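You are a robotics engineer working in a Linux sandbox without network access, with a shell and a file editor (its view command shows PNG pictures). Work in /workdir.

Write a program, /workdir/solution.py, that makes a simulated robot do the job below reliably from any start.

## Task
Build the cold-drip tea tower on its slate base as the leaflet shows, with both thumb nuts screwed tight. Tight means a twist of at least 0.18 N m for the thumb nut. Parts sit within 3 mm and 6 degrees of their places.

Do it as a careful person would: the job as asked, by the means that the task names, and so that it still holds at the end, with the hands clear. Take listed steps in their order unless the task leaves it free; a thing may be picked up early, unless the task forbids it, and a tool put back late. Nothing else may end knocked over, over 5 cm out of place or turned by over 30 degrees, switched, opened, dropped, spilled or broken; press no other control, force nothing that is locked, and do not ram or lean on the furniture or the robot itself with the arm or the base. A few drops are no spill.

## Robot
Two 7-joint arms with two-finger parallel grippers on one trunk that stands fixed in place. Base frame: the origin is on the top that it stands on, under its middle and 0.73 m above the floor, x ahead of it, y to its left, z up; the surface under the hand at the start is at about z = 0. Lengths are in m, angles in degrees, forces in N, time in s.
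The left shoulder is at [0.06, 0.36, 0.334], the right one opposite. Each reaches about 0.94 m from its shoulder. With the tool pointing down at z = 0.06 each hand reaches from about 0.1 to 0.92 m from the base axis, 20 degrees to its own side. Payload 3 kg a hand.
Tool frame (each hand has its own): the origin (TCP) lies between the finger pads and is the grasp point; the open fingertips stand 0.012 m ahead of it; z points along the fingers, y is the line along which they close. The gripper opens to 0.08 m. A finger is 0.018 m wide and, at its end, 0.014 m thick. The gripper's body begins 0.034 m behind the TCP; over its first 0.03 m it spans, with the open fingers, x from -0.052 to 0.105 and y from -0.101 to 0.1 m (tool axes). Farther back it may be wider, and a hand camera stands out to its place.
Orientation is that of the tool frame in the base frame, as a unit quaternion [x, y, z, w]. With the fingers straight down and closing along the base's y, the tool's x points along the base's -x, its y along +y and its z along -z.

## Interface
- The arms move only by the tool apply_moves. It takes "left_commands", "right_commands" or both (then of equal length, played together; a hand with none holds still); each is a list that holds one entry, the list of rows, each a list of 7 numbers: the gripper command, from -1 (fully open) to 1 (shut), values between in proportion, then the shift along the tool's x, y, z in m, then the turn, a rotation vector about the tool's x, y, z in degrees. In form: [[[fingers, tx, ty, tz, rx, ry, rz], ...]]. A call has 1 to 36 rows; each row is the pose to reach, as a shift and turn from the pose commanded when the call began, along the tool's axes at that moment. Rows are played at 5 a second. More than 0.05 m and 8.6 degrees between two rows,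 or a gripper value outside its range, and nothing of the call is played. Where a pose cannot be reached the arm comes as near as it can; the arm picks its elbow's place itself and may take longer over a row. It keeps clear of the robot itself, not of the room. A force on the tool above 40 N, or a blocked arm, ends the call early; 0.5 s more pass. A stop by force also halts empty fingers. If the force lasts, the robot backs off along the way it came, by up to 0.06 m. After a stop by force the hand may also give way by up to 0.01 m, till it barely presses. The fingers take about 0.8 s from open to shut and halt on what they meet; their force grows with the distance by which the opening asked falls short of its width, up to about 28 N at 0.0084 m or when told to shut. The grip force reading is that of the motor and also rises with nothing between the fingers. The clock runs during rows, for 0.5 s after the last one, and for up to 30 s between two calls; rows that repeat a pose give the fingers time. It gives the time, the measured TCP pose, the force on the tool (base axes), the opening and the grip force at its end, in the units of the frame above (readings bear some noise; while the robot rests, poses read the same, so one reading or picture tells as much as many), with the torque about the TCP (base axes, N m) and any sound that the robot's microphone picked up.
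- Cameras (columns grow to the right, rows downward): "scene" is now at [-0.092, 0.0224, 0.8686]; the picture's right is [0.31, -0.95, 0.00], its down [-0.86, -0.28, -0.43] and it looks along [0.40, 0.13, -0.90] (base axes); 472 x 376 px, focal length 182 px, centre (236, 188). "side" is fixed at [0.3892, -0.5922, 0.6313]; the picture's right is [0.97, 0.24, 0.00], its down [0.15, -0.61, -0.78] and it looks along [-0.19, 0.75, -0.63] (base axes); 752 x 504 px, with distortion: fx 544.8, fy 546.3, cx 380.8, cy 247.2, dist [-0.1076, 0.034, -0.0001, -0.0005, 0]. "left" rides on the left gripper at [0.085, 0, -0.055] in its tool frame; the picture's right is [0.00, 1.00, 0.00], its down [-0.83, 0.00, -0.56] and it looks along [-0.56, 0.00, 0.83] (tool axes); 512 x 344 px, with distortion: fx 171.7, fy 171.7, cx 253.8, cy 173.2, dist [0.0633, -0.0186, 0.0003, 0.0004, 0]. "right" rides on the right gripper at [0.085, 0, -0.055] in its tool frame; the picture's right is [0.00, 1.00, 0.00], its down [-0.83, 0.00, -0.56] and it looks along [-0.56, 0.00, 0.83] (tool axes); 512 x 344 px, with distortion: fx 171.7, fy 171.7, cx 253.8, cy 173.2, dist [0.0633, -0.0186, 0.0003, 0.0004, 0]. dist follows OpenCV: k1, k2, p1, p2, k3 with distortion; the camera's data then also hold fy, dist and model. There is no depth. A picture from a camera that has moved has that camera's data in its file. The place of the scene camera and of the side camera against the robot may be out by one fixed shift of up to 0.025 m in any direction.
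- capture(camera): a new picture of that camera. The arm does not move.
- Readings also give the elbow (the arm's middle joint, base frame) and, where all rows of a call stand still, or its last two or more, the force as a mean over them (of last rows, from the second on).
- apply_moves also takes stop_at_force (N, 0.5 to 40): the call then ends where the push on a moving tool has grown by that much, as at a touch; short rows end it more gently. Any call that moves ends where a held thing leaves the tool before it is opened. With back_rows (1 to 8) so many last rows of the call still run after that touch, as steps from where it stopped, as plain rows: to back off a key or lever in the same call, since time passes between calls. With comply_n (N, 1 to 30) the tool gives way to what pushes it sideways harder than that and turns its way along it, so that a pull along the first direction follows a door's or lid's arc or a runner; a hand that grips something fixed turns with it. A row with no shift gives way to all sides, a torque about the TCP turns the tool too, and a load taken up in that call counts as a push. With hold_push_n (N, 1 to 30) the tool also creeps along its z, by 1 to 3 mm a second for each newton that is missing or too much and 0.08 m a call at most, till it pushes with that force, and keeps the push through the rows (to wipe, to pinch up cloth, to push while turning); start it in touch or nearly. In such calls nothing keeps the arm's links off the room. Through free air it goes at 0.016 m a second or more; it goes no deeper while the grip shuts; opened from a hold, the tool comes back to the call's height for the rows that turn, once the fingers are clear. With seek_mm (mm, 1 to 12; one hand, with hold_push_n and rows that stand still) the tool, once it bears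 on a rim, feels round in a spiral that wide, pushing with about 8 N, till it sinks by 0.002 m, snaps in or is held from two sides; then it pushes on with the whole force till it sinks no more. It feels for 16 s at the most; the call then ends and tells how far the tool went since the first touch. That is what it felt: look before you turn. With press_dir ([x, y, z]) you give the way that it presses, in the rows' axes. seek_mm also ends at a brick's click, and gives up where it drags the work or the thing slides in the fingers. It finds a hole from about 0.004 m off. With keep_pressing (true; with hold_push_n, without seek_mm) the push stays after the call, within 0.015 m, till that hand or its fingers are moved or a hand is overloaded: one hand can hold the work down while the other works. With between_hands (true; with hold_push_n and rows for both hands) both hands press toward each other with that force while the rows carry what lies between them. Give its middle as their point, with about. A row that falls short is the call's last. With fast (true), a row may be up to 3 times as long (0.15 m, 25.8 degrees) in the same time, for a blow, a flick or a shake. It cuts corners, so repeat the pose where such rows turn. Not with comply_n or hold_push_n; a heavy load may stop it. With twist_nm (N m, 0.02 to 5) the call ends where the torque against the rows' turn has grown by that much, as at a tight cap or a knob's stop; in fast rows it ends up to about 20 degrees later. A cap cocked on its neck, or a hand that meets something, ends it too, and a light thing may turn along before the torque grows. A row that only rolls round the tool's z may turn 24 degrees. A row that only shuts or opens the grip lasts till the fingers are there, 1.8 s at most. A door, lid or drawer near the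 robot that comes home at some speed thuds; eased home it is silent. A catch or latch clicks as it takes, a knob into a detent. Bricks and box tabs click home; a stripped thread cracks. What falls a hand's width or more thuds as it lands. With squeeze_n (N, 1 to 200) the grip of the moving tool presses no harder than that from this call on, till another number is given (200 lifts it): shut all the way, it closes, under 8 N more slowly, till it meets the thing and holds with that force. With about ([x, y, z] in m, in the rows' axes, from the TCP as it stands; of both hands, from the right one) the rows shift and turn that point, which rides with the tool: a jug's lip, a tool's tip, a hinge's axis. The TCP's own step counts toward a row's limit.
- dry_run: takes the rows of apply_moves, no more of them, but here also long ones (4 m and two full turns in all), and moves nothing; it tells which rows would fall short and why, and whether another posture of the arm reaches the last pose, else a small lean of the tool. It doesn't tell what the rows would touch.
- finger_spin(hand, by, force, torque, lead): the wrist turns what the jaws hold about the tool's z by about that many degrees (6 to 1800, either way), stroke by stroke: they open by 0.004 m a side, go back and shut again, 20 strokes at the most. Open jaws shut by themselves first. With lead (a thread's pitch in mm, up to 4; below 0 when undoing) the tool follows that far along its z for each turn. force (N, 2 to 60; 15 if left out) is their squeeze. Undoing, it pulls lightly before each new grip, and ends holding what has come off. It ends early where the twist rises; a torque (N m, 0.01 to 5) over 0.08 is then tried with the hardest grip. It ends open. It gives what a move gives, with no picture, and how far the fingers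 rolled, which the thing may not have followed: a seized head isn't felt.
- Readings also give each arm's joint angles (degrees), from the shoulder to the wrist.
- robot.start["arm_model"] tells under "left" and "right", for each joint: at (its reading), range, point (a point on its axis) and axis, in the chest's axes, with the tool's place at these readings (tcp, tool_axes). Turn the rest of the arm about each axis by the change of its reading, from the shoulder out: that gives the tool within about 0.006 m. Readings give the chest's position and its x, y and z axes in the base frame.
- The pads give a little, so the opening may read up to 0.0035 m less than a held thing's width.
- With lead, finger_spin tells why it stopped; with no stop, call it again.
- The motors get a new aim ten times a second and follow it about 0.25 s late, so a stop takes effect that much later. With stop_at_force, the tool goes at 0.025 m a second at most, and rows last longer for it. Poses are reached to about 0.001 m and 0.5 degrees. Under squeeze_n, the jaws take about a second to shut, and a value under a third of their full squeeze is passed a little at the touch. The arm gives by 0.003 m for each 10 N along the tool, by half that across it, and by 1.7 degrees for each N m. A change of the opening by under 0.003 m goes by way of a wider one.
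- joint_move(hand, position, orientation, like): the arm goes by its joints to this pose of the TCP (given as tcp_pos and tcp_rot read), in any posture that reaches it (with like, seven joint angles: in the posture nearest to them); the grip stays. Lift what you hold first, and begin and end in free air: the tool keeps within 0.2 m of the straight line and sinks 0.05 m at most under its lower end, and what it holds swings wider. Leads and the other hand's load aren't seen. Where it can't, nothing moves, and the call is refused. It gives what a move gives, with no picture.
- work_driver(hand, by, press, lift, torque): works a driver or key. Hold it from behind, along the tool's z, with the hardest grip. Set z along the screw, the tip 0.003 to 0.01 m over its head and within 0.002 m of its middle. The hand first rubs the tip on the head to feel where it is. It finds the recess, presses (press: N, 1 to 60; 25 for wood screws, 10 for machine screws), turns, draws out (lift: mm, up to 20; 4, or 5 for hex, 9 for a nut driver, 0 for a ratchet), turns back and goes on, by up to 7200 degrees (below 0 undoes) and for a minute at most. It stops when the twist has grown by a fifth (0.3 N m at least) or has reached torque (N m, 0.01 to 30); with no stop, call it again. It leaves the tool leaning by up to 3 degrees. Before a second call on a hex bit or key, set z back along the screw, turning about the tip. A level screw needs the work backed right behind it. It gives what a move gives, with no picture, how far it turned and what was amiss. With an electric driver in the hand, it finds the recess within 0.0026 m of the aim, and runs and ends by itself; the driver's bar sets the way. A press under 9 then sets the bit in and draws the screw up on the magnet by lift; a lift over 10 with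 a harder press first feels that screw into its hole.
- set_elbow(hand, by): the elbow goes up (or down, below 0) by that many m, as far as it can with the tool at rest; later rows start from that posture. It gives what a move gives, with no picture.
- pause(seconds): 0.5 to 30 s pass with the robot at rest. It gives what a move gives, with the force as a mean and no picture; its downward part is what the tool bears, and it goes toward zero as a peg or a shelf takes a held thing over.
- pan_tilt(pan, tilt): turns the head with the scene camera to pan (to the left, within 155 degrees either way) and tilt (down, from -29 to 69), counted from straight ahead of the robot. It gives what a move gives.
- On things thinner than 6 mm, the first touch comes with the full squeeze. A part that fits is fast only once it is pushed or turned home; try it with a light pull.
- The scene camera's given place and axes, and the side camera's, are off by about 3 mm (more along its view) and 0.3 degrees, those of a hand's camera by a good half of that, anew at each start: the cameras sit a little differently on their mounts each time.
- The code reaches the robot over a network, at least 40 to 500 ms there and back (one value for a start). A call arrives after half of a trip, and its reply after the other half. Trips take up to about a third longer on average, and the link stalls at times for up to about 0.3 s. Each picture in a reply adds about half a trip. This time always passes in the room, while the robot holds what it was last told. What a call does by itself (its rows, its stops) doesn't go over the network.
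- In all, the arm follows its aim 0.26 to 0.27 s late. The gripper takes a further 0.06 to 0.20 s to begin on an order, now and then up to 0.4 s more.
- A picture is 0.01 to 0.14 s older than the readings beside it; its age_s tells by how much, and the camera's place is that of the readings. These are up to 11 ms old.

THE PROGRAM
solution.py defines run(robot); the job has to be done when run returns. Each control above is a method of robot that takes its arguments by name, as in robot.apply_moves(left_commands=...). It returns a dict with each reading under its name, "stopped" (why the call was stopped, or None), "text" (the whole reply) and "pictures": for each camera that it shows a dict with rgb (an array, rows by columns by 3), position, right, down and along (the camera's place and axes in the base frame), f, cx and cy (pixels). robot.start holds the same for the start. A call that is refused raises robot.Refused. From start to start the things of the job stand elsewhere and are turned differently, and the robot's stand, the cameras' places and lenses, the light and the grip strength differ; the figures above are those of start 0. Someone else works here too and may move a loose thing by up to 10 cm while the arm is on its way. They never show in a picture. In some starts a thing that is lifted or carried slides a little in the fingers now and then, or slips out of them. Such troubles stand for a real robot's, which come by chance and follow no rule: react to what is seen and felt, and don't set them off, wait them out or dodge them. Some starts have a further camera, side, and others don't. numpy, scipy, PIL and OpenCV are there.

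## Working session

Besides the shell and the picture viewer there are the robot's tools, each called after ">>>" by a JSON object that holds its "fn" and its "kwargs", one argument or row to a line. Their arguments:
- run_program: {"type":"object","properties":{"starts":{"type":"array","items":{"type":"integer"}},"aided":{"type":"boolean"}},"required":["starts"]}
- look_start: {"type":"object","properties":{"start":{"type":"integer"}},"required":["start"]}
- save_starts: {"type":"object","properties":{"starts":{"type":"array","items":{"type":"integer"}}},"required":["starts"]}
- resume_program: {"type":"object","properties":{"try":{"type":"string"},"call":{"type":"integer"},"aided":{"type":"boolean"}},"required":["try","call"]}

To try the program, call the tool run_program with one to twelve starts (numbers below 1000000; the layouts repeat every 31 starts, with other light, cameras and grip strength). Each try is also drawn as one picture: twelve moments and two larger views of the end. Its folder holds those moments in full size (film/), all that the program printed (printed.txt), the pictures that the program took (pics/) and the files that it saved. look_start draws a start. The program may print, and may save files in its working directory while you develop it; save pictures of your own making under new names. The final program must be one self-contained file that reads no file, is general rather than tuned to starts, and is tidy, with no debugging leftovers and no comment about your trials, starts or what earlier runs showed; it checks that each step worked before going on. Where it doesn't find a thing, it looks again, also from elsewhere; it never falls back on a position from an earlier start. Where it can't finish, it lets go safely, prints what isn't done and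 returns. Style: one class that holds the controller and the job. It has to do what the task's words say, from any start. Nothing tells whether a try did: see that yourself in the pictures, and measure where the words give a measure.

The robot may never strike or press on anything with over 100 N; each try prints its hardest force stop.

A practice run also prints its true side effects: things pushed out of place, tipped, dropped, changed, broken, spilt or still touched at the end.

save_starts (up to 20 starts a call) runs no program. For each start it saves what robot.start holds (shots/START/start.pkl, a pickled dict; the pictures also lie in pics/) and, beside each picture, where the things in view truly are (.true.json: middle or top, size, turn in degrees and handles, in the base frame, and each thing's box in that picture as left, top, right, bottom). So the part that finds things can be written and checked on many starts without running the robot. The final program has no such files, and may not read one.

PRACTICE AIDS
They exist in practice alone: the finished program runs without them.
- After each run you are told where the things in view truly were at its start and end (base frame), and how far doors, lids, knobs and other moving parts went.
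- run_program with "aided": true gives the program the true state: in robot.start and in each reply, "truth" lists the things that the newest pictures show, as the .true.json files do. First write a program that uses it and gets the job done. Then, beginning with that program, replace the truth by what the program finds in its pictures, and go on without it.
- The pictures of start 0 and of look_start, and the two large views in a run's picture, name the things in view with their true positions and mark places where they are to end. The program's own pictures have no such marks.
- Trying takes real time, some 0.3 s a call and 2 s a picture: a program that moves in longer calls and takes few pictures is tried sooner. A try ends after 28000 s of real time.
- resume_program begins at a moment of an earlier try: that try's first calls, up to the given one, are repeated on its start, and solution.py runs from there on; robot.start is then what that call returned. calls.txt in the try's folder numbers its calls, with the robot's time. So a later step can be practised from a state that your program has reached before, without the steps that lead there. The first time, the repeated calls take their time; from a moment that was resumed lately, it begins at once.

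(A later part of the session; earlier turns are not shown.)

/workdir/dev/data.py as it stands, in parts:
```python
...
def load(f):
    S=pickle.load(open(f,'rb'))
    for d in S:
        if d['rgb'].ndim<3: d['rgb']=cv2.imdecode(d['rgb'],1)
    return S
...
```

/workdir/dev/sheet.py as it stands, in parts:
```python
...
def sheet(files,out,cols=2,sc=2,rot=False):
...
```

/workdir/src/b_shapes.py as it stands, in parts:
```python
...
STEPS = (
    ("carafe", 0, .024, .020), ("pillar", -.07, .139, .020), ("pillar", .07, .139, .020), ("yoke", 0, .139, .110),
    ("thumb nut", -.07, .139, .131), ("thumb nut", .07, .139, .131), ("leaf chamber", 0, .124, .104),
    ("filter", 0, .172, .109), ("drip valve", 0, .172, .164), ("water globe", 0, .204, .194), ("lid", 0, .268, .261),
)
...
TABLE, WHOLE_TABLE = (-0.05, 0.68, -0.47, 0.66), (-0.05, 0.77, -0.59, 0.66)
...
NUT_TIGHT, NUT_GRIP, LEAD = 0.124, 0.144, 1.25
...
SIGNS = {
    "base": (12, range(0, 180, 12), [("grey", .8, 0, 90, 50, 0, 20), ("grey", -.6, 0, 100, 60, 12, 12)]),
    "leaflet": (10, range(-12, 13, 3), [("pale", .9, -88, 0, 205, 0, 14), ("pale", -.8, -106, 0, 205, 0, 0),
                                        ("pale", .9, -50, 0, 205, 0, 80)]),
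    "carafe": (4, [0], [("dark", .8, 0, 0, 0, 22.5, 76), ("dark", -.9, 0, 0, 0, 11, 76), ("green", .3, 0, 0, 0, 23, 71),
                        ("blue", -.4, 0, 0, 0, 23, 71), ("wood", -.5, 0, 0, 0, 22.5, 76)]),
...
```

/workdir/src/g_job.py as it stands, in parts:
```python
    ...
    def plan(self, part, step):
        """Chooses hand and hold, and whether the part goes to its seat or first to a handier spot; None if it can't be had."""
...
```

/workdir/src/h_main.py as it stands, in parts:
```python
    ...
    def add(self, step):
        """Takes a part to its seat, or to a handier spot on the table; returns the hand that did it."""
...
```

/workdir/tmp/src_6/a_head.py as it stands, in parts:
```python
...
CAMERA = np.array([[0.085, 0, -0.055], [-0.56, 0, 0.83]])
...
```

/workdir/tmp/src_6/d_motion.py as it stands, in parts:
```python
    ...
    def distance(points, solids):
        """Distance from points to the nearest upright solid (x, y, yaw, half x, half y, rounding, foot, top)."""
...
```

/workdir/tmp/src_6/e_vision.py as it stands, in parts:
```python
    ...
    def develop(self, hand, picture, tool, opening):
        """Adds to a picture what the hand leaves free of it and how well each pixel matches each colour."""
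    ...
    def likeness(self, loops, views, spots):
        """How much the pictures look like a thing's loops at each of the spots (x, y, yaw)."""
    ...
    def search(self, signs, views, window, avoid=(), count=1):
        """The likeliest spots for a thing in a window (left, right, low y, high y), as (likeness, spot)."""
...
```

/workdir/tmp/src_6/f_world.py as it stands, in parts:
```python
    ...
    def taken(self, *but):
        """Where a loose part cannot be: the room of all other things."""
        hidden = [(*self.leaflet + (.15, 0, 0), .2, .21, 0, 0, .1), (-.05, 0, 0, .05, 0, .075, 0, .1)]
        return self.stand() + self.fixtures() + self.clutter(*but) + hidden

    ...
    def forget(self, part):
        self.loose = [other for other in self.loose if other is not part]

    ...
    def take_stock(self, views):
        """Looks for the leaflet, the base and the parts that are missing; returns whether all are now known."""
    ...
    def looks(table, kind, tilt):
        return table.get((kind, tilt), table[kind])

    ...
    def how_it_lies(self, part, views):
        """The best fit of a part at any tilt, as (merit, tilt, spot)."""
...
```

>>> {"fn": "run_program", "kwargs": {
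  "starts": [1012,1013,1014,1015,1016,1017,1018,1019,1020,1021,1022,1023]
}}

```text
start 1012: the program ran to its end; ended at 1372 s after 512 calls; force stops 0; side effects: none; picture: runs/046_start1012/film.png
truly, at the start (base frame, m): slate base middle [0.325, 0.18, 0.07], turned -90.0 degrees; carafe middle [0.13, 0.131, 0.04], turned -162.0 degrees; pillar middle [0.145, 0.464, 0.045], turned -71.0 degrees; pillar middle [0.245, 0.025, 0.045], turned 155.0 degrees; yoke middle [0.426, 0.442, 0.007], turned -117.0 degrees; leaf chamber middle [0.168, 0.251, 0.034], turned -3.0 degrees; filter middle [0.191, -0.092, 0.039], turned -116.0 degrees; drip valve middle [0.441, 0.214, 0.02], turned -70.0 degrees; water globe middle [0.331, -0.08, 0.037], turned -143.0 degrees; globe lid middle [0.462, 0.046, 0.014], turned 30.0 degrees; thumb nut middle [0.22, 0.167, 0.011], turned 82.0 degrees; thumb nut middle [0.456, -0.059, 0.011], turned -18.0 degrees; leaflet middle [0.626, 0.218, 0.133], turned -86.0 degrees
truly, at the end (base frame, m): slate base middle [0.325, 0.179, 0.07], turned -91.0 degrees; carafe middle [0.325, 0.18, 0.06], turned 157.0 degrees; pillar middle [0.327, 0.249, 0.065], turned 164.0 degrees; pillar middle [0.323, 0.109, 0.065], turned -167.0 degrees; yoke middle [0.325, 0.179, 0.117], turned 88.0 degrees; leaf chamber middle [0.325, 0.18, 0.138], turned -74.0 degrees; filter middle [0.325, 0.18, 0.148], turned -62.0 degrees; drip valve middle [0.325, 0.18, 0.184], turned 128.0 degrees; water globe middle [0.325, 0.18, 0.231], turned -124.0 degrees; globe lid middle [0.325, 0.18, 0.274], turned 79.0 degrees; thumb nut middle [0.327, 0.249, 0.134], turned 173.0 degrees; thumb nut middle [0.323, 0.109, 0.134], turned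 -138.0 degrees
The tower is built and both thumb nuts are tight.

start 1013: the program ran to its end; ended at 1454 s after 539 calls; force stops 0; side effects: none; picture: runs/046_start1013/film.png
truly, at the start (base frame, m): slate base middle [0.237, -0.038, 0.07], turned -4.0 degrees; carafe middle [0.346, 0.32, 0.04], turned 3.0 degrees; pillar middle [0.331, 0.189, 0.045], turned 34.0 degrees; pillar middle [0.498, -0.355, 0.045], turned 30.0 degrees; yoke middle [0.461, 0.171, 0.007], turned -99.0 degrees; leaf chamber middle [0.185, 0.106, 0.034], turned 78.0 degrees; filter middle [0.417, -0.292, 0.039], turned 90.0 degrees; drip valve middle [0.174, -0.276, 0.02], turned -161.0 degrees; water globe middle [0.168, -0.182, 0.037], turned -102.0 degrees; globe lid middle [0.47, -0.022, 0.014], turned 171.0 degrees; thumb nut middle [0.264, 0.325, 0.011], turned -161.0 degrees; thumb nut middle [0.421, -0.162, 0.011], turned -151.0 degrees; leaflet middle [0.633, 0.0, 0.133], turned -89.0 degrees
truly, at the end (base frame, m): slate base middle [0.236, -0.035, 0.07], turned -7.0 degrees; carafe middle [0.235, -0.035, 0.06], turned 70.0 degrees; pillar middle [0.167, -0.027, 0.065], turned 68.0 degrees; pillar middle [0.306, -0.043, 0.065], turned 27.0 degrees; yoke middle [0.236, -0.035, 0.117], turned 173.0 degrees; leaf chamber middle [0.236, -0.035, 0.138], turned -139.0 degrees; filter middle [0.235, -0.034, 0.148], turned 83.0 degrees; drip valve middle [0.236, -0.034, 0.184], turned 173.0 degrees; water globe middle [0.235, -0.034, 0.231], turned -13.0 degrees; globe lid middle [0.235, -0.035, 0.274], turned 119.0 degrees; thumb nut middle [0.306, -0.043, 0.134], turned -96.0 degrees; thumb nut middle [0.167, -0.026, 0.134], turned -158.0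 degrees
The tower is built and both thumb nuts are tight.

start 1014: the program ran to its end; ended at 1424 s after 493 calls; force stops 0; side effects: none; picture: runs/046_start1014/film.png
truly, at the start (base frame, m): slate base middle [0.215, 0.12, 0.07], turned -139.0 degrees; carafe middle [0.221, 0.483, 0.04], turned 154.0 degrees; pillar middle [0.322, 0.333, 0.045], turned 120.0 degrees; pillar middle [0.421, -0.162, 0.045], turned -150.0 degrees; yoke middle [0.429, 0.278, 0.007], turned -77.0 degrees; leaf chamber middle [0.199, 0.34, 0.034], turned -89.0 degrees; filter middle [0.192, -0.214, 0.039], turned -165.0 degrees; drip valve middle [0.453, 0.042, 0.02], turned 88.0 degrees; water globe middle [0.341, -0.146, 0.037], turned 112.0 degrees; globe lid middle [0.363, -0.283, 0.014], turned 140.0 degrees; thumb nut middle [0.138, 0.492, 0.011], turned 151.0 degrees; thumb nut middle [0.521, -0.114, 0.011], turned -51.0 degrees; leaflet middle [0.616, 0.148, 0.133], turned -89.0 degrees
truly, at the end (base frame, m): slate base middle [0.214, 0.118, 0.07], turned -142.0 degrees; carafe middle [0.214, 0.118, 0.06], turned 163.0 degrees; pillar middle [0.159, 0.074, 0.065], turned 88.0 degrees; pillar middle [0.268, 0.162, 0.065], turned -97.0 degrees; yoke middle [0.214, 0.119, 0.117], turned -142.0 degrees; leaf chamber middle [0.214, 0.118, 0.138], turned -60.0 degrees; filter middle [0.214, 0.119, 0.148], turned 124.0 degrees; drip valve middle [0.214, 0.118, 0.184], turned 157.0 degrees; water globe middle [0.214, 0.118, 0.231], turned 11.0 degrees; globe lid middle [0.213, 0.118, 0.274], turned 169.0 degrees; thumb nut middle [0.269, 0.161, 0.134], turned 94.0 degrees; thumb nut middle [0.159, 0.074, 0.134], turned -71.0 degrees
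The tower is built and both thumb nuts are tight.

start 1015: the program ran to its end; ended at 1196 s after 452 calls; force stops 0; side effects: none; picture: runs/046_start1015/film.png
truly, at the start (base frame, m): slate base middle [0.281, -0.098, 0.07], turned 125.0 degrees; carafe middle [0.109, 0.231, 0.04], turned -33.0 degrees; pillar middle [0.182, 0.12, 0.045], turned 78.0 degrees; pillar middle [0.45, -0.219, 0.045], turned -69.0 degrees; yoke middle [0.453, 0.182, 0.007], turned -107.0 degrees; leaf chamber middle [0.37, 0.335, 0.034], turned 110.0 degrees; filter middle [0.229, -0.333, 0.039], turned 101.0 degrees; drip valve middle [0.485, -0.104, 0.02], turned -98.0 degrees; water globe middle [0.32, -0.31, 0.037], turned 163.0 degrees; globe lid middle [0.435, -0.362, 0.014], turned -87.0 degrees; thumb nut middle [0.256, 0.291, 0.011], turned 15.0 degrees; thumb nut middle [0.516, -0.293, 0.011], turned -102.0 degrees; leaflet middle [0.633, -0.029, 0.133], turned -90.0 degrees
truly, at the end (base frame, m): slate base middle [0.281, -0.097, 0.07], turned 124.0 degrees; carafe middle [0.281, -0.098, 0.06], turned 1.0 degrees; pillar middle [0.241, -0.039, 0.065], turned 118.0 degrees; pillar middle [0.32, -0.156, 0.065], turned -71.0 degrees; yoke middle [0.281, -0.097, 0.117], turned 124.0 degrees; leaf chamber middle [0.28, -0.097, 0.138], turned -124.0 degrees; filter middle [0.28, -0.098, 0.148], turned 165.0 degrees; drip valve middle [0.28, -0.098, 0.184], turned -164.0 degrees; water globe middle [0.28, -0.098, 0.231], turned 157.0 degrees; globe lid middle [0.281, -0.098, 0.274], turned -33.0 degrees; thumb nut middle [0.241, -0.04, 0.134], turned -101.0 degrees; thumb nut middle [0.32, -0.155, 0.134], turned 2.0 degrees
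The tower is built and both thumb nuts are tight.

start 1016: the program ran to its end; ended at 1537 s after 609 calls; force stops 0; side effects: none; picture: runs/046_start1016/film.png
truly, at the start (base frame, m): slate base middle [0.258, 0.078, 0.07], turned -9.0 degrees; carafe middle [0.246, 0.215, 0.04], turned 76.0 degrees; pillar middle [0.49, 0.217, 0.045], turned -15.0 degrees; pillar middle [0.406, 0.14, 0.045], turned 12.0 degrees; yoke middle [0.383, 0.379, 0.007], turned 149.0 degrees; leaf chamber middle [0.063, 0.201, 0.034], turned 127.0 degrees; filter middle [0.448, -0.168, 0.039], turned -145.0 degrees; drip valve middle [0.256, -0.17, 0.02], turned -145.0 degrees; water globe middle [0.402, -0.054, 0.037], turned 6.0 degrees; globe lid middle [0.483, 0.151, 0.014], turned -13.0 degrees; thumb nut middle [0.177, 0.394, 0.011], turned 94.0 degrees; thumb nut middle [0.303, -0.038, 0.011], turned 114.0 degrees; leaflet middle [0.649, 0.063, 0.133], turned -89.0 degrees
truly, at the end (base frame, m): slate base middle [0.251, 0.078, 0.07], turned -10.0 degrees; carafe middle [0.252, 0.079, 0.06], turned 27.0 degrees; pillar middle [0.182, 0.091, 0.065], turned -55.0 degrees; pillar middle [0.32, 0.067, 0.065], turned -85.0 degrees; yoke middle [0.252, 0.079, 0.117], turned 170.0 degrees; leaf chamber middle [0.251, 0.079, 0.138], turned 17.0 degrees; filter middle [0.252, 0.078, 0.148], turned -125.0 degrees; drip valve middle [0.251, 0.078, 0.184], turned 95.0 degrees; water globe middle [0.251, 0.077, 0.231], turned 11.0 degrees; globe lid middle [0.251, 0.078, 0.274], turned -63.0 degrees; thumb nut middle [0.182, 0.09, 0.134], turned 122.0 degrees; thumb nut middle [0.32, 0.067, 0.134], turned 177.0 degrees
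Setback: the thumb nut slipped out of the fingers
The tower is built and both thumb nuts are tight.

start 1017: the program ran to its end; ended at 1269 s after 542 calls; force stops 0; side effects: none; picture: runs/046_start1017/film.png
truly, at the start (base frame, m): slate base middle [0.238, 0.017, 0.07], turned -85.0 degrees; carafe middle [0.284, 0.273, 0.04], turned 179.0 degrees; pillar middle [0.466, 0.064, 0.045], turned -129.0 degrees; pillar middle [0.123, 0.128, 0.045], turned 25.0 degrees; yoke middle [0.428, 0.295, 0.007], turned -86.0 degrees; leaf chamber middle [0.362, 0.455, 0.034], turned 137.0 degrees; filter middle [0.393, -0.024, 0.039], turned -112.0 degrees; drip valve middle [0.352, -0.196, 0.02], turned 88.0 degrees; water globe middle [0.378, -0.32, 0.037], turned -70.0 degrees; globe lid middle [0.436, -0.177, 0.014], turned 21.0 degrees; thumb nut middle [0.275, 0.465, 0.011], turned 90.0 degrees; thumb nut middle [0.386, 0.075, 0.011], turned 47.0 degrees; leaflet middle [0.642, 0.08, 0.133], turned -89.0 degrees
truly, at the end (base frame, m): slate base middle [0.237, 0.018, 0.07], turned -87.0 degrees; carafe middle [0.237, 0.017, 0.06], turned 143.0 degrees; pillar middle [0.233, 0.087, 0.065], turned -85.0 degrees; pillar middle [0.241, -0.052, 0.065], turned -79.0 degrees; yoke middle [0.237, 0.017, 0.117], turned -87.0 degrees; leaf chamber middle [0.237, 0.018, 0.138], turned 51.0 degrees; filter middle [0.237, 0.018, 0.148], turned -89.0 degrees; drip valve middle [0.237, 0.018, 0.184], turned 61.0 degrees; water globe middle [0.237, 0.018, 0.231], turned -66.0 degrees; globe lid middle [0.238, 0.018, 0.274], turned 14.0 degrees; thumb nut middle [0.233, 0.087, 0.134], turned -89.0 degrees; thumb nut middle [0.241, -0.052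, 0.134], turned 60.0 degrees
The tower is built and both thumb nuts are tight.

start 1018: the program ran to its end; ended at 1694 s after 642 calls; force stops 0; side effects: none; picture: runs/046_start1018/film.png
truly, at the start (base frame, m): slate base middle [0.304, 0.088, 0.07], turned -94.0 degrees; carafe middle [0.471, 0.147, 0.04], turned -64.0 degrees; pillar middle [0.176, 0.393, 0.045], turned -97.0 degrees; pillar middle [0.429, -0.185, 0.045], turned -129.0 degrees; yoke middle [0.46, 0.365, 0.007], turned -88.0 degrees; leaf chamber middle [0.355, 0.361, 0.034], turned -171.0 degrees; filter middle [0.182, 0.181, 0.039], turned 26.0 degrees; drip valve middle [0.311, -0.275, 0.02], turned -124.0 degrees; water globe middle [0.14, 0.022, 0.037], turned -30.0 degrees; globe lid middle [0.321, -0.08, 0.014], turned 178.0 degrees; thumb nut middle [0.197, 0.325, 0.011], turned 17.0 degrees; thumb nut middle [0.096, -0.22, 0.011], turned 124.0 degrees; leaflet middle [0.652, 0.084, 0.133], turned -90.0 degrees
truly, at the end (base frame, m): slate base middle [0.303, 0.088, 0.07], turned -96.0 degrees; carafe middle [0.304, 0.089, 0.06], turned -80.0 degrees; pillar middle [0.311, 0.158, 0.065], turned -171.0 degrees; pillar middle [0.296, 0.019, 0.065], turned -81.0 degrees; yoke middle [0.304, 0.089, 0.117], turned -96.0 degrees; leaf chamber middle [0.304, 0.088, 0.138], turned -176.0 degrees; filter middle [0.305, 0.088, 0.148], turned 105.0 degrees; drip valve middle [0.304, 0.089, 0.184], turned 69.0 degrees; water globe middle [0.305, 0.09, 0.231], turned -146.0 degrees; globe lid middle [0.304, 0.09, 0.274], turned 142.0 degrees; thumb nut middle [0.31, 0.158, 0.134], turned -107.0 degrees; thumb nut middle [0.296, 0.019, 0.134], turned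 66.0 degrees
Setback: the drip valve slipped out of the fingers
The tower is built and both thumb nuts are tight.

start 1019: the program ran to its end; ended at 2111 s after 780 calls; force stops 0; side effects: none; picture: runs/046_start1019/film.png
truly, at the start (base frame, m): slate base middle [0.264, 0.238, 0.07], turned 172.0 degrees; carafe middle [0.211, 0.5, 0.04], turned -94.0 degrees; pillar middle [0.214, 0.398, 0.045], turned 5.0 degrees; pillar middle [0.466, 0.197, 0.045], turned 65.0 degrees; yoke middle [0.417, 0.438, 0.007], turned -86.0 degrees; leaf chamber middle [0.272, 0.592, 0.034], turned 179.0 degrees; filter middle [0.318, 0.036, 0.039], turned -98.0 degrees; drip valve middle [0.475, -0.053, 0.02], turned 87.0 degrees; water globe middle [0.456, 0.033, 0.037], turned 81.0 degrees; globe lid middle [0.357, -0.193, 0.014], turned -150.0 degrees; thumb nut middle [0.336, 0.429, 0.011], turned -26.0 degrees; thumb nut middle [0.228, 0.037, 0.011], turned 73.0 degrees; leaflet middle [0.64, 0.19, 0.133], turned -93.0 degrees
truly, at the end (base frame, m): slate base middle [0.262, 0.236, 0.07], turned 172.0 degrees; carafe middle [0.263, 0.237, 0.06], turned -150.0 degrees; pillar middle [0.193, 0.246, 0.065], turned 26.0 degrees; pillar middle [0.332, 0.226, 0.065], turned 7.0 degrees; yoke middle [0.262, 0.236, 0.117], turned 172.0 degrees; leaf chamber middle [0.262, 0.235, 0.138], turned 78.0 degrees; filter middle [0.261, 0.235, 0.148], turned -89.0 degrees; drip valve middle [0.263, 0.235, 0.184], turned -91.0 degrees; water globe middle [0.479, 0.13, 0.037], turned 112.0 degrees; globe lid middle [0.357, -0.193, 0.014], turned -150.0 degrees; thumb nut middle [0.332, 0.227, 0.134], turned -81.0 degrees; thumb nut middle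 [0.193, 0.246, 0.134], turned -31.0 degrees
Setback: the water globe slipped out of the fingers
Setback: the water globe is not where it seemed to be
Setback: the water globe is out of reach
Setback: the water globe is out of reach
Setback: the water globe is out of reach
Setback: the water globe is out of reach
Setback: the water globe is out of reach
Setback: the water globe is out of reach
Setback: the water globe is out of reach
Setback: the water globe is out of reach
Not done: fit the water globe, fit the lid

start 1020: the program ran to its end; ended at 1471 s after 550 calls; force stops 0; side effects: none; picture: runs/046_start1020/film.png
truly, at the start (base frame, m): slate base middle [0.322, 0.175, 0.07], turned -89.0 degrees; carafe middle [0.089, 0.535, 0.04], turned 5.0 degrees; pillar middle [0.192, 0.205, 0.045], turned 147.0 degrees; pillar middle [0.372, 0.348, 0.045], turned -179.0 degrees; yoke middle [0.473, 0.428, 0.007], turned -84.0 degrees; leaf chamber middle [0.36, 0.529, 0.034], turned -55.0 degrees; filter middle [0.129, 0.112, 0.039], turned -97.0 degrees; drip valve middle [0.462, 0.096, 0.02], turned 169.0 degrees; water globe middle [0.22, -0.004, 0.037], turned 59.0 degrees; globe lid middle [0.415, -0.045, 0.014], turned -76.0 degrees; thumb nut middle [0.437, 0.207, 0.011], turned 3.0 degrees; thumb nut middle [0.332, -0.052, 0.011], turned 14.0 degrees; leaflet middle [0.645, 0.165, 0.133], turned -89.0 degrees
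truly, at the end (base frame, m): slate base middle [0.322, 0.173, 0.07], turned -91.0 degrees; carafe middle [0.322, 0.174, 0.06], turned 164.0 degrees; pillar middle [0.322, 0.104, 0.065], turned 105.0 degrees; pillar middle [0.323, 0.243, 0.065], turned 104.0 degrees; yoke middle [0.323, 0.174, 0.117], turned 89.0 degrees; leaf chamber middle [0.322, 0.174, 0.138], turned -144.0 degrees; filter middle [0.322, 0.174, 0.148], turned -117.0 degrees; drip valve middle [0.321, 0.173, 0.184], turned -161.0 degrees; water globe middle [0.321, 0.173, 0.231], turned 49.0 degrees; globe lid middle [0.322, 0.173, 0.274], turned -56.0 degrees; thumb nut middle [0.321, 0.103, 0.134], turned -131.0 degrees; thumb nut middle [0.323, 0.243, 0.134], turned -102.0 degrees
Setback: the pillar slipped out of the fingers
The tower is built and both thumb nuts are tight.

start 1021: the program ran to its end; ended at 1070 s after 421 calls; force stops 0; side effects: none; picture: runs/046_start1021/film.png
truly, at the start (base frame, m): slate base middle [0.304, 0.074, 0.07], turned -91.0 degrees; carafe middle [0.224, 0.308, 0.04], turned -46.0 degrees; pillar middle [0.413, 0.097, 0.045], turned 136.0 degrees; pillar middle [0.442, -0.228, 0.045], turned 135.0 degrees; yoke middle [0.471, 0.262, 0.007], turned -103.0 degrees; leaf chamber middle [0.343, 0.251, 0.034], turned -166.0 degrees; filter middle [0.163, 0.033, 0.039], turned -166.0 degrees; drip valve middle [0.048, -0.098, 0.02], turned -87.0 degrees; water globe middle [0.163, -0.092, 0.037], turned 113.0 degrees; globe lid middle [0.381, -0.092, 0.014], turned 99.0 degrees; thumb nut middle [0.407, 0.437, 0.011], turned -79.0 degrees; thumb nut middle [0.469, -0.126, 0.011], turned 98.0 degrees; leaflet middle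 [0.647, 0.085, 0.133], turned -90.0 degrees
truly, at the end (base frame, m): slate base middle [0.304, 0.074, 0.07], turned -93.0 degrees; carafe middle [0.303, 0.074, 0.06], turned -129.0 degrees; pillar middle [0.3, 0.004, 0.065], turned 34.0 degrees; pillar middle [0.308, 0.143, 0.065], turned -159.0 degrees; yoke middle [0.304, 0.074, 0.117], turned -93.0 degrees; leaf chamber middle [0.304, 0.073, 0.138], turned 42.0 degrees; filter middle [0.304, 0.073, 0.148], turned -164.0 degrees; drip valve middle [0.304, 0.073, 0.184], turned -50.0 degrees; water globe middle [0.304, 0.073, 0.231], turned 139.0 degrees; globe lid middle [0.304, 0.074, 0.274], turned 66.0 degrees; thumb nut middle [0.308, 0.144, 0.134], turned -150.0 degrees; thumb nut middle [0.3, 0.004, 0.134], turned 124.0 degrees
The tower is built and both thumb nuts are tight.

start 1022: the program ran to its end; ended at 1255 s after 462 calls; force stops 0; side effects: none; picture: runs/046_start1022/film.png
truly, at the start (base frame, m): slate base middle [0.242, 0.077, 0.07], turned 6.0 degrees; carafe middle [0.284, 0.343, 0.04], turned 154.0 degrees; pillar middle [0.261, 0.185, 0.045], turned 38.0 degrees; pillar middle [0.186, -0.068, 0.045], turned 24.0 degrees; yoke middle [0.437, 0.326, 0.007], turned -75.0 degrees; leaf chamber middle [0.227, 0.471, 0.034], turned -82.0 degrees; filter middle [0.48, 0.145, 0.039], turned -142.0 degrees; drip valve middle [0.357, -0.258, 0.02], turned -5.0 degrees; water globe middle [0.458, -0.172, 0.037], turned 88.0 degrees; globe lid middle [0.46, -0.061, 0.014], turned 164.0 degrees; thumb nut middle [0.057, 0.229, 0.011], turned -169.0 degrees; thumb nut middle [0.341, -0.069, 0.011], turned 166.0 degrees; leaflet middle [0.632, 0.11, 0.133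], turned -90.0 degrees
truly, at the end (base frame, m): slate base middle [0.242, 0.077, 0.07], turned 6.0 degrees; carafe middle [0.243, 0.077, 0.06], turned 70.0 degrees; pillar middle [0.312, 0.085, 0.065], turned -25.0 degrees; pillar middle [0.172, 0.069, 0.065], turned -19.0 degrees; yoke middle [0.242, 0.078, 0.117], turned -174.0 degrees; leaf chamber middle [0.227, 0.471, 0.034], turned -82.0 degrees; filter middle [0.48, 0.145, 0.039], turned -142.0 degrees; drip valve middle [0.357, -0.258, 0.02], turned -5.0 degrees; water globe middle [0.458, -0.172, 0.037], turned 88.0 degrees; globe lid middle [0.46, -0.061, 0.014], turned 164.0 degrees; thumb nut middle [0.057, 0.229, 0.011], turned -169.0 degrees; thumb nut middle [0.341, -0.069, 0.011], turned 166.0 degrees
Setback: the thumb nut was in the fingers' way
Setback: the thumb nut is out of reach
Setback: the thumb nut is out of reach
Setback: the thumb nut is out of reach
Setback: the thumb nut is out of reach
Setback: the thumb nut is out of reach
Setback: the thumb nut is out of reach
Setback: the thumb nut is out of reach
Setback: the thumb nut is out of reach
Setback: the thumb nut is out of reach
Not done: fit the thumb nut, fit the thumb nut, fit the leaf chamber, fit the filter, fit the drip valve, fit the water globe, fit the lid

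start 1023: the program ran to its end; ended at 1244 s after 497 calls; force stops 0; side effects: none; picture: runs/046_start1023/film.png
truly, at the start (base frame, m): slate base middle [0.312, 0.151, 0.07], turned 3.0 degrees; carafe middle [0.395, 0.427, 0.04], turned 48.0 degrees; pillar middle [0.485, 0.234, 0.045], turned -172.0 degrees; pillar middle [0.32, -0.097, 0.045], turned 85.0 degrees; yoke middle [0.406, 0.312, 0.007], turned -3.0 degrees; leaf chamber middle [0.208, 0.353, 0.034], turned 102.0 degrees; filter middle [0.097, 0.07, 0.039], turned 20.0 degrees; drip valve middle [0.319, -0.002, 0.02], turned 145.0 degrees; water globe middle [0.475, 0.122, 0.037], turned -102.0 degrees; globe lid middle [0.432, -0.155, 0.014], turned 94.0 degrees; thumb nut middle [0.155, 0.199, 0.011], turned 64.0 degrees; thumb nut middle [0.18, -0.154, 0.011], turned -154.0 degrees; leaflet middle [0.645, 0.165, 0.133], turned -92.0 degrees
truly, at the end (base frame, m): slate base middle [0.311, 0.151, 0.07], turned 3.0 degrees; carafe middle [0.31, 0.15, 0.06], turned -112.0 degrees; pillar middle [0.381, 0.155, 0.065], turned 177.0 degrees; pillar middle [0.241, 0.148, 0.065], turned 39.0 degrees; yoke middle [0.31, 0.151, 0.117], turned 3.0 degrees; leaf chamber middle [0.311, 0.151, 0.138], turned 96.0 degrees; filter middle [0.311, 0.151, 0.148], turned 52.0 degrees; drip valve middle [0.311, 0.151, 0.184], turned 157.0 degrees; water globe middle [0.311, 0.151, 0.231], turned 168.0 degrees; globe lid middle [0.311, 0.151, 0.274], turned 126.0 degrees; thumb nut middle [0.241, 0.147, 0.134], turned -11.0 degrees; thumb nut middle [0.381, 0.154, 0.134], turned -131.0 degrees
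Setback: the carafe slipped out of the fingers
The tower is built and both thumb nuts are tight.
```

```bash
cd /workdir && cat > tmp/pics.py <<'P'
import sys,glob,json,numpy as np,cv2
run=sys.argv[1]; fs=sorted(glob.glob(f'/workdir/runs/{run}/pics/*.png'))
if len(sys.argv)==2:
    for f in fs:
        j=json.load(open(f[:-4]+'.json')); p=j.get('position') or j.get('pos')
        print(f.split('/')[-1][:5],np.round(np.array(p)*1000).astype(int).tolist(),end='; ')
else:
    ims=[]
    for n in sys.argv[2:]:
        f=[f for f in fs if f.split('/')[-1].startswith(f'{int(n):03d}')][0]; im=cv2.imread(f); cv2.putText(im,n,(5,20),0,.7,(0,255,255),2); ims.append(im)
    while len(ims)%3: ims.append(ims[0]*0)
    cv2.imwrite('/workdir/tmp/sheet.png',np.vstack([np.hstack(ims[i:i+3]) for i in range(0,len(ims),3)]))
P
python3 tmp/pics.py 046_start1022 | cut -c1-1900; echo; echo; python3 tmp/pics.py 046_start1019 | cut -c1500-3700
```

```text
000_l [465, 309, 346]; 000_r [468, -219, 389]; 000_s [-90, 14, 868]; 000_s [312, -681, 610]; 010_l [470, 420, 420]; 014_l [250, 451, 420]; 018_l [200, 100, 420]; 022_l [450, 121, 420]; 035_r [451, -199, 421]; 039_r [200, -150, 420]; 043_r [208, 94, 301]; 047_r [229, 42, 241]; 051_r [282, 63, 301]; 063_l [276, 99, 300]; 067_l [220, 112, 240]; 070_l [209, 55, 300]; 081_r [320, 255, 210]; 083_r [318, 252, 140]; 089_r [318, 252, 110]; 093_r [155, 35, 275]; 097_r [156, 34, 142]; 103_r [157, 35, 202]; 107_r [146, -118, 264]; 109_r [144, -120, 194]; 114_r [144, -120, 164]; 119_r [106, 63, 329]; 122_r [107, 62, 311]; 132_r [107, 63, 246]; 136_r [235, 109, 241]; 138_r [234, 106, 171]; 143_r [232, 105, 141]; 148_r [228, 75, 307]; 151_r [229, 76, 288]; 156_r [230, 77, 289]; 161_r [229, 76, 288]; 172_r [228, 77, 226]; 175_r [431, 238, 170]; 177_r [429, 234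, 100]; 182_r [430, 236, 70]; 187_r [156, 101, 236]; 190_r [155, 100, 217]; 198_r [155, 101, 240]; 201_r [96, 132, 127]; 203_r [93, 132, 57]; 217_l [470, 420, 420]; 220_l [250, 450, 420]; 224_l [200, 101, 420]; 227_l [450, 121, 420]; 238_r [451, -199, 420]; 242_r [200, -150, 421]; 245_r [103, 84, 222]; 256_l [470, 420, 420]; 259_l [250, 450, 420]; 263_l [200, 100, 420]; 266_l [449, 121, 420]; 277_r [451, -200, 420]; 280_r [200, -150, 420]; 290_l [470, 420, 420]; 293_l [250, 451, 420]; 296_l [199, 101, 420]; 300_l [450, 121, 420]; 311_r [451, -200, 421]; 314_r [200, -150, 421]; 324_l [469, 420, 420]; 327_l [250, 450, 420]; 330_l [199, 101, 420]; 333_l [450, 121, 420]; 344_r [451, -200, 421]; 347_r [200, -150, 420]; 357_l [470, 421, 419]; 360_l [249, 451, 420]; 363_l [199, 100, 420]; 366_l [450, 121, 420]; 377_r [450, -200, 421]; 380_r [200, -150, 421]; 390_l [469, 421, 420]; 393_l [250, 451, 420]; 396_l [200, 101, 420]; 399_l [450, 121, 420]; 410_r [451, -200, 420]; 413_r [200, -150, 421]; 423_l [470, 420, 420]; 426_l [250, 451, 


, 174, 195]; 449_l [341, 174, 195]; 455_l [342, 173, 194]; 460_l [342, 174, 195]; 465_l [343, 174, 196]; 470_l [343, 174, 195]; 477_l [342, 174, 226]; 487_r [277, -37, 234]; 489_r [276, -40, 165]; 494_r [276, -39, 135]; 498_r [237, 155, 326]; 501_r [237, 154, 317]; 510_r [476, 16, 210]; 512_r [478, 14, 141]; 517_r [477, 14, 110]; 523_r [265, 168, 302]; 526_r [266, 166, 290]; 531_r [266, 167, 335]; 534_r [389, -22, 231]; 536_r [392, -21, 161]; 541_r [392, -23, 132]; 552_l [471, 420, 420]; 555_l [250, 452, 421]; 559_l [200, 101, 420]; 562_l [450, 121, 421]; 572_r [451, -201, 421]; 575_r [200, -151, 421]; 579_r [245, -410, 216]; 583_r [245, -382, 275]; 592_l [470, 420, 420]; 595_l [250, 450, 420]; 598_l [201, 101, 420]; 601_l [450, 121, 420]; 611_r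 [451, -201, 421]; 614_r [200, -151, 421]; 618_r [217, -385, 275]; 626_l [471, 421, 421]; 629_l [250, 450, 420]; 632_l [200, 101, 420]; 635_l [451, 121, 421]; 646_r [451, -200, 421]; 649_r [201, -150, 421]; 658_l [470, 421, 420]; 661_l [251, 450, 421]; 664_l [200, 101, 420]; 667_l [451, 121, 421]; 678_r [451, -201, 421]; 681_r [200, -150, 421]; 690_l [470, 421, 420]; 693_l [250, 451, 420]; 696_l [200, 101, 420]; 699_l [451, 121, 420]; 710_r [451, -200, 421]; 713_r [200, -151, 421]; 722_l [470, 420, 420]; 725_l [250, 450, 420]; 728_l [201, 101, 420]; 731_l [451, 121, 420]; 742_r [451, -200, 421]; 745_r [201, -151, 421]; 754_l [470, 421, 420]; 757_l [250, 451, 421]; 760_l [200, 101, 421]; 763_l [450, 121, 420]; 773_r [451, -201, 421]; 777_r [200, -150, 422]; 786_l [470, 421, 420]; 789_l [250, 451, 421]; 792_l [200, 101, 420]; 795_l [450, 121, 420]; 805_r [450, -201, 421]; 808_r [201, -150, 421]; 818_l [470, 421, 420]; 821_l [250, 450, 420]; 824_l [200, 101, 420]; 827_l [451, 121, 421]; 837_r [451, -200, 422]; 840_r [201, -150, 421]; 
```

```bash
cd /workdir && python3 tmp/pics.py 046_start1022 201 203 245 && cp tmp/sheet.png tmp/s1.png && python3 tmp/pics.py 046_start1019 562 572 575 579 583 618 && python3 -c "
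import cv2,numpy as np; cv2.imwrite('tmp/sheet.png',np.vstack([cv2.imread('tmp/s1.png'),cv2.imread('tmp/sheet.png')]))"; cat runs/046_start1022/pics/203_right.json; sed -n 200,210p runs/046_start1022/calls.txt
```

```text
{"position": [0.0931, 0.132, 0.0568], "right": [-0.9395, -0.3423, 0.0005], "down": [-0.1497, 0.412, 0.8988], "along": [-0.308, 0.8444, -0.4384], "f": 171.7, "cx": 253.8, "cy": 173.2, "fy": 171.7, "dist": [0.0633, -0.0186, 0.0003, 0.0004, 0], "model": "radial", "age_s": 0.1}200 469.9 s joint_move
201 470.1 s capture
202 473.7 s apply_moves
203 475.2 s joint_move
204 475.5 s capture
205 480.1 s apply_moves
206 481.6 s joint_move
207 481.9 s capture
208 486.6 s apply_moves
209 494.7 s apply_moves
210 502.7 s apply_moves
```

View /workdir/tmp/sheet.png

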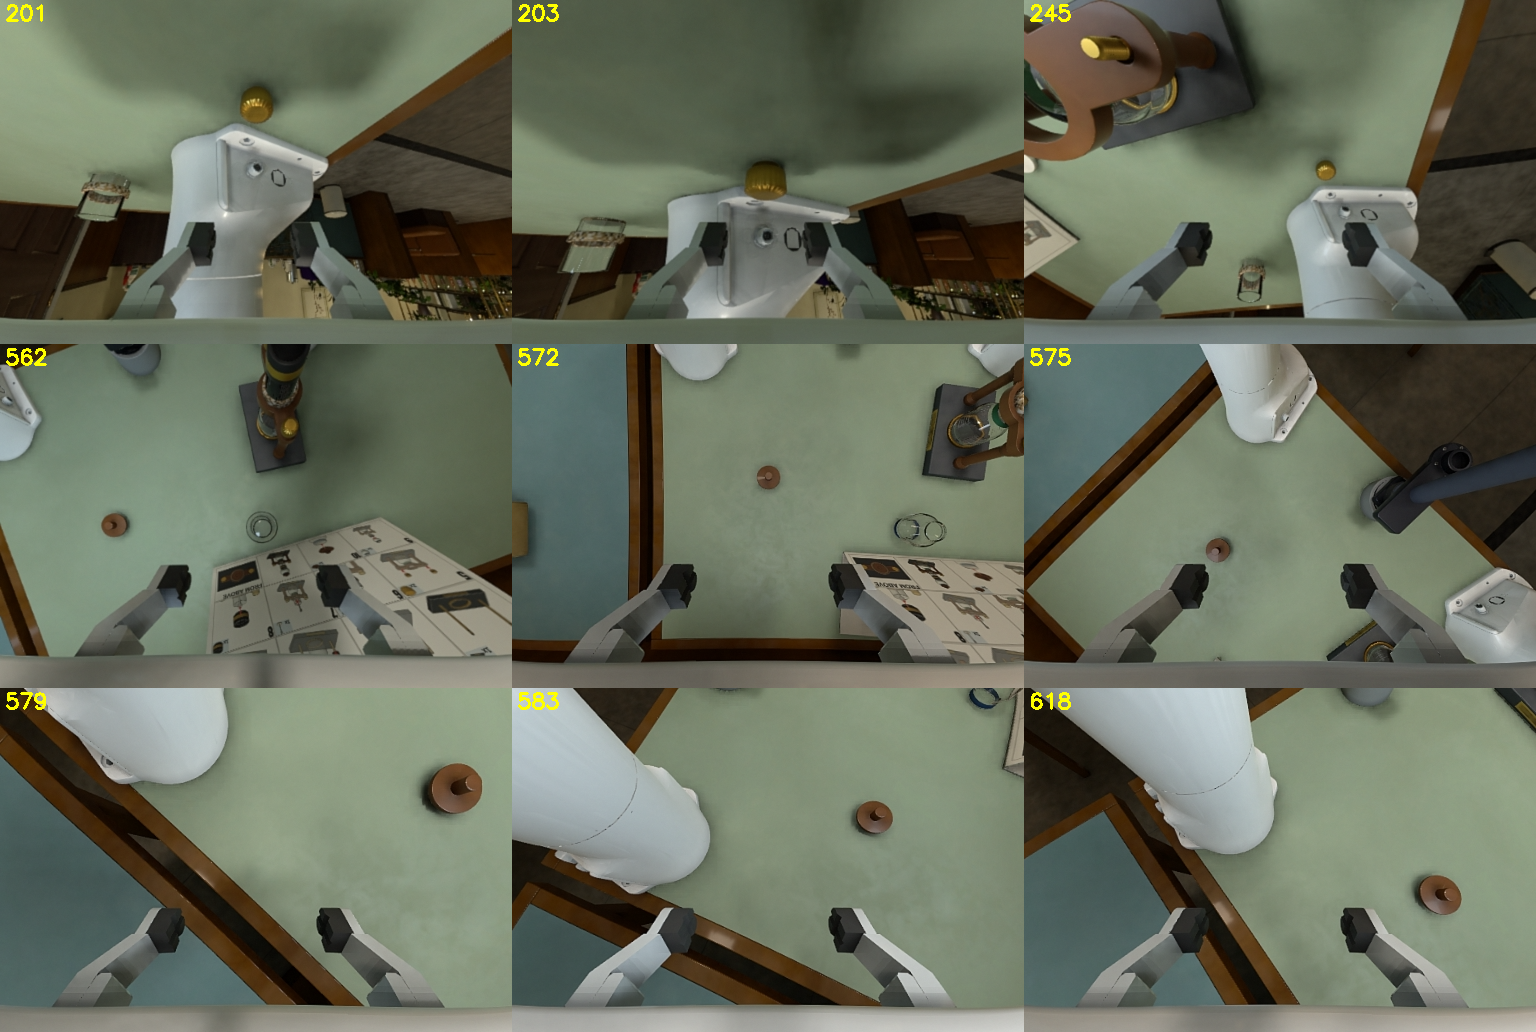

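```bash
cd /workdir && cat > tmp/rp.py <<'P'
import sys,glob,json,pickle,numpy as np,cv2
from scipy.spatial.transform import Rotation
np.set_printoptions(suppress=True,precision=3,linewidth=200)
G={}; exec(''.join(open(f).read() for f in sorted(glob.glob('/workdir/src/[a-z]_*.py'))),G); globals().update({k:v for k,v in G.items() if k[0]!='_'})
class R: start=pickle.load(open(sorted(glob.glob('/workdir/shots/*/start.pkl'))[0],'rb'))
class S(TeaTower):
    quiet=()
    def note(s,*a):
        if a[0] not in s.quiet: print('  ',*[np.round(x,3) if isinstance(x,(float,np.ndarray,np.floating)) else x for x in a])
def load(s,run,ns,opening=.08):
    out=[]
    for n in ns:
        f=glob.glob(f'/workdir/runs/{run}/pics/{n:03d}_*.png')[0]; j=json.load(open(f[:-4]+'.json')); hand=f.split('_')[-1][:-4]
        j['rgb']=cv2.imread(f)[...,::-1]; A=np.array([j['right'],j['down'],j['along']]).T
        L=np.array([[0,1,0],[-.829,0,-.559],[-.559,0,.829]]).T; rot=Rotation.from_matrix(A@L.T).as_matrix()
        j['position']=np.array(j['position'])
        out.append(s.develop(hand,j,(j['position']-rot@CAMERA[0],rot),opening))
    return out
def state(run,first,nbuilt):
    s=S(R); s.quiet=('stock',); s.take_stock(load(s,run,first)); s.quiet=()
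    s.built=[st if st[0]!='thumb nut' else (*st[:3],NUT_TIGHT) for st in STEPS[:nbuilt]]
    for st in s.built: s.forget([p for p in s.loose if p['kind']==st[0]][0])
    return s
def numbers(run): return [int(f.split('/')[-1].split('_')[0]) for f in sorted(glob.glob(f'/workdir/runs/{run}/pics/*.png'))][4:]
P
cat > tmp/t1.py <<'P'
from rp import *
run='046_start1019'; s=state(run,numbers(run)[:6],9)
s.forget([p for p in s.loose if p['kind']=='water globe'][0]); s.upset.add('water globe')
v=load(s,run,[552,555,559,562,572,575])
for t in (0,58): print(t,s.search(s.looks(SIGNS,'water globe',t),v,WHOLE_TABLE,s.taken(),4))
s.take_stock(v); p=s.loose[-1]
print(s.how_it_lies(p,load(s,run,[579,583]))); s.decoys.append((p['kind'],p['spot'])); s.forget(p)
s.take_stock(load(s,run,[592,595,598,601,611,614])); p=s.loose[-1]
print(s.how_it_lies(p,load(s,run,[618])))
run='046_start1022'; s=state(run,numbers(run)[:6],4)
p=min([p for p in s.loose if p['kind']=='thumb nut'],key=lambda p:p['spot'][0]); print(p); print(s.plan(p,STEPS[4]))
print(s.how_it_lies(p,load(s,run,[245])))
P
cd tmp && OMP_NUM_THREADS=1 python3 t1.py
```

```text
0 [(np.float64(0.42121163044728877), array([ 0.098, -0.48 ,  0.   ])), (np.float64(0.3894299687627075), array([ 0.674, -0.591,  0.   ])), (np.float64(0.3877035399834823), array([ 0.578, -0.486,  0.   ])), (np.float64(0.3766836770799107), array([ 0.605, -0.488,  0.   ]))]
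58 [(np.float64(0.6461864443291983), array([  0.214,  -0.467, 266.931])), (np.float64(0.645536917626702), array([  0.475,  -0.466, 268.56 ])), (np.float64(0.6394847468957057), array([  0.325,  -0.466, 268.105])), (np.float64(0.6385919029470671), array([  0.39 ,  -0.466, 268.66 ]))]
   stock water globe 58 0.646 [  0.214  -0.467 266.931]
   lies water globe 0 0.089 0.386 [ 0.207 -0.477 -0.04 ]
   lies water globe 58 0.077 0.685 [  0.257  -0.478 -91.875]
   lies water globe 58 0.185 0.683 [  0.201  -0.478 -89.745]
   lies water globe 58 0.058 0.652 [  0.283  -0.469 -98.76 ]
   lies water globe 58 0.172 0.641 [  0.166  -0.478 -87.959]
(np.float64(0.12664909613546496), 58, array([  0.201,  -0.478, -89.745]))
   stock water globe 58 0.654 [  0.159  -0.466 267.75 ]
   lies water globe 0 0.138 0.384 [ 0.228 -0.476 -0.041]
   lies water globe 58 0.049 0.64 [  0.22   -0.481 -84.21 ]
   lies water globe 58 0.353 0.608 [  0.133  -0.465 -88.133]
   lies water globe 58 0.034 0.486 [  0.106  -0.479 -88.298]
   lies water globe 58 0.101 0.469 [  0.161  -0.479 -86.831]
(np.float64(0.21478808899948165), 58, array([  0.133,  -0.465, -88.133]))
{'kind': 'thumb nut', 'spot': array([0.06 , 0.231, 0.   ]), 'tilt': 0, 'unsure': False}
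{'hand': 'right', 'lean': -30, 'hold': (array([-0.003,  0.   ,  0.021]), array([  0.,  10.,  20.,  30.,  40.,  50.,  60.,  70.,  80.,  90., 100., 110., 120., 130., 140., 150., 160., 170., 180., 190., 200., 210., 220., 230., 240., 250., 260., 270., 280., 290., 300., 310.,
       320., 330., 340., 350.]), np.float64(0.026)), 'pick_yaw': np.float64(110.0), 'relay': {'hand': 'right', 'hold': (array([-0.003,  0.   ,  0.021]), array([  0.,  10.,  20.,  30.,  40.,  50.,  60.,  70.,  80.,  90., 100., 110., 120., 130., 140., 150., 160., 170., 180., 190., 200., 210., 220., 230., 240., 250., 260., 270., 280., 290., 300., 310.,
       320., 330., 340., 350.]), np.float64(0.026)), 'lean': -30, 'tilt': 0, 'spot': array([ 0.44, -0.36,  0.  ]), 'yaw': np.float64(130.0)}}
   lies thumb nut 0 0.972 0.87 [ 0.059  0.231 -0.097]
   lies thumb nut 90 0.915 0.87 [ 0.058  0.23  -7.641]
   lies thumb nut 90 0.777 0.87 [ 0.058  0.23  32.457]
   lies thumb nut 90 0.902 0.87 [ 0.059  0.23  58.939]
   lies thumb nut 90 0.989 0.87 [ 0.059  0.23  96.49 ]
   lies thumb nut 90 0.988 0.87 [  0.059   0.23  112.67 ]
   lies thumb nut 90 0.871 0.87 [  0.059   0.23  147.393]
   lies thumb nut 90 0.826 0.87 [  0.06    0.231 175.244]
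   lies thumb nut 90 0.844 0.87 [   0.059    0.23  -142.263]
   lies thumb nut 90 0.903 0.87 [   0.059    0.231 -120.268]
   lies thumb nut 90 0.92 0.87 [  0.058   0.231 -85.103]
   lies thumb nut 90 0.908 0.87 [  0.059   0.231 -63.423]
   lies thumb nut 90 0.957 0.87 [  0.058   0.231 -29.894]
   lies thumb nut 180 0.972 0.87 [ 0.058  0.234 -1.811]
(np.float64(0.8595702148925538), 90, array([ 0.059,  0.23 , 96.49 ]))
```

```bash
cd /workdir && sed -n 176,197p runs/046_start1022/calls.txt | tr '\n' ';'; grep -n capture runs/046_start1022/calls.txt | sed -n '38,42p' | tr '\n' ';'; cat > tmp/t2.py <<'P'
from rp import *
run='046_start1019'; s=state(run,numbers(run)[:6],9)
for ns,sp in (([552,555,559,562,572,575],(.479,.13,0)),(numbers(run)[:6],(.456,.033,0))):
    v=load(s,run,ns); st,y,loops=SIGNS['water globe']
    r=s.search(SIGNS['water globe'],v,(sp[0]-.02,sp[0]+.02,sp[1]-.02,sp[1]+.02)); print(r, s.distance(np.array([*sp[:2],.005]),s.taken()))
    for w in v: print([round(float(s.likeness([l],[w],r[0][1][None])[0]),2) for l in loops], s.search(SIGNS['water globe'],[w],(sp[0]-.02,sp[0]+.02,sp[1]-.02,sp[1]+.02)))
P
cd tmp && OMP_NUM_THREADS=1 python3 t2.py
```

```text
176 400.7 s joint_move;177 402.9 s apply_moves;178 404.1 s joint_move;179 412.1 s apply_moves;180 414.5 s apply_moves;181 417.1 s joint_move;182 417.4 s capture;183 420.6 s apply_moves;184 421.7 s joint_move;185 422.0 s capture;186 426.6 s apply_moves;187 428.8 s joint_move;188 429.1 s capture;189 432.7 s apply_moves;190 434.2 s joint_move;191 434.5 s capture;192 443.0 s apply_moves;193 446.8 s apply_moves;194 450.2 s joint_move;195 451.5 s joint_move;196 453.3 s joint_move;197 461.4 s apply_moves;166:166 362.5 s capture;168:168 372.4 s capture;170:170 374.6 s capture;182:182 417.4 s capture;185:185 422.0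 s capture;[(np.float64(0.15802574245525478), array([0.472, 0.12 , 0.   ]))] 0.059300650436006075
[0.3, 0.82, 0.17, 0.87, 0.87] [(np.float64(0.12842086309036246), array([0.482, 0.142, 0.   ]))]
[0.18, 0.47, 0.11, 0.54, 0.54] [(np.float64(0.061860051692857555), array([0.46, 0.11, 0.  ]))]
[0.0, 0.0, 0.0, 0.0, 0.0] [(np.float64(0.0008546534303612243), array([0.475, 0.146, 0.   ]))]
[0.52, 0.66, 0.17, 0.87, 0.87] [(np.float64(0.12561846794800927), array([0.483, 0.127, 0.   ]))]
[0.61, 0.8, 0.49, 0.87, 0.87] [(np.float64(0.3371469905370051), array([0.484, 0.113, 0.   ]))]
[0.0, 0.0, 0.0, 0.0, 0.0] [(np.float64(0.0), array([0.459, 0.11 , 0.   ]))]
[(np.float64(0.6441047031945922), array([0.454, 0.034, 0.   ]))] -0.005
[0.79, 0.74, 0.82, 0.87, 0.87] [(np.float64(0.7495318928629073), array([0.457, 0.036, 0.   ]))]
[0.87, 0.55, 0.87, 0.87, 0.87] [(np.float64(0.65533442321989), array([0.458, 0.042, 0.   ]))]
[0.86, 0.86, 0.87, 0.87, 0.87] [(np.float64(0.8679802589314041), array([0.453, 0.034, 0.   ]))]
[0.71, 0.86, 0.17, 0.87, 0.87] [(np.float64(0.16953305367224808), array([0.457, 0.034, 0.   ]))]
[0.87, 0.86, 0.71, 0.83, 0.87] [(np.float64(0.8518578163546221), array([0.455, 0.031, 0.   ]))]
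[0.09, 0.0, 0.52, 0.52, 0.43] [(np.float64(0.28686071954622705), array([0.435, 0.035, 0.   ]))]
```

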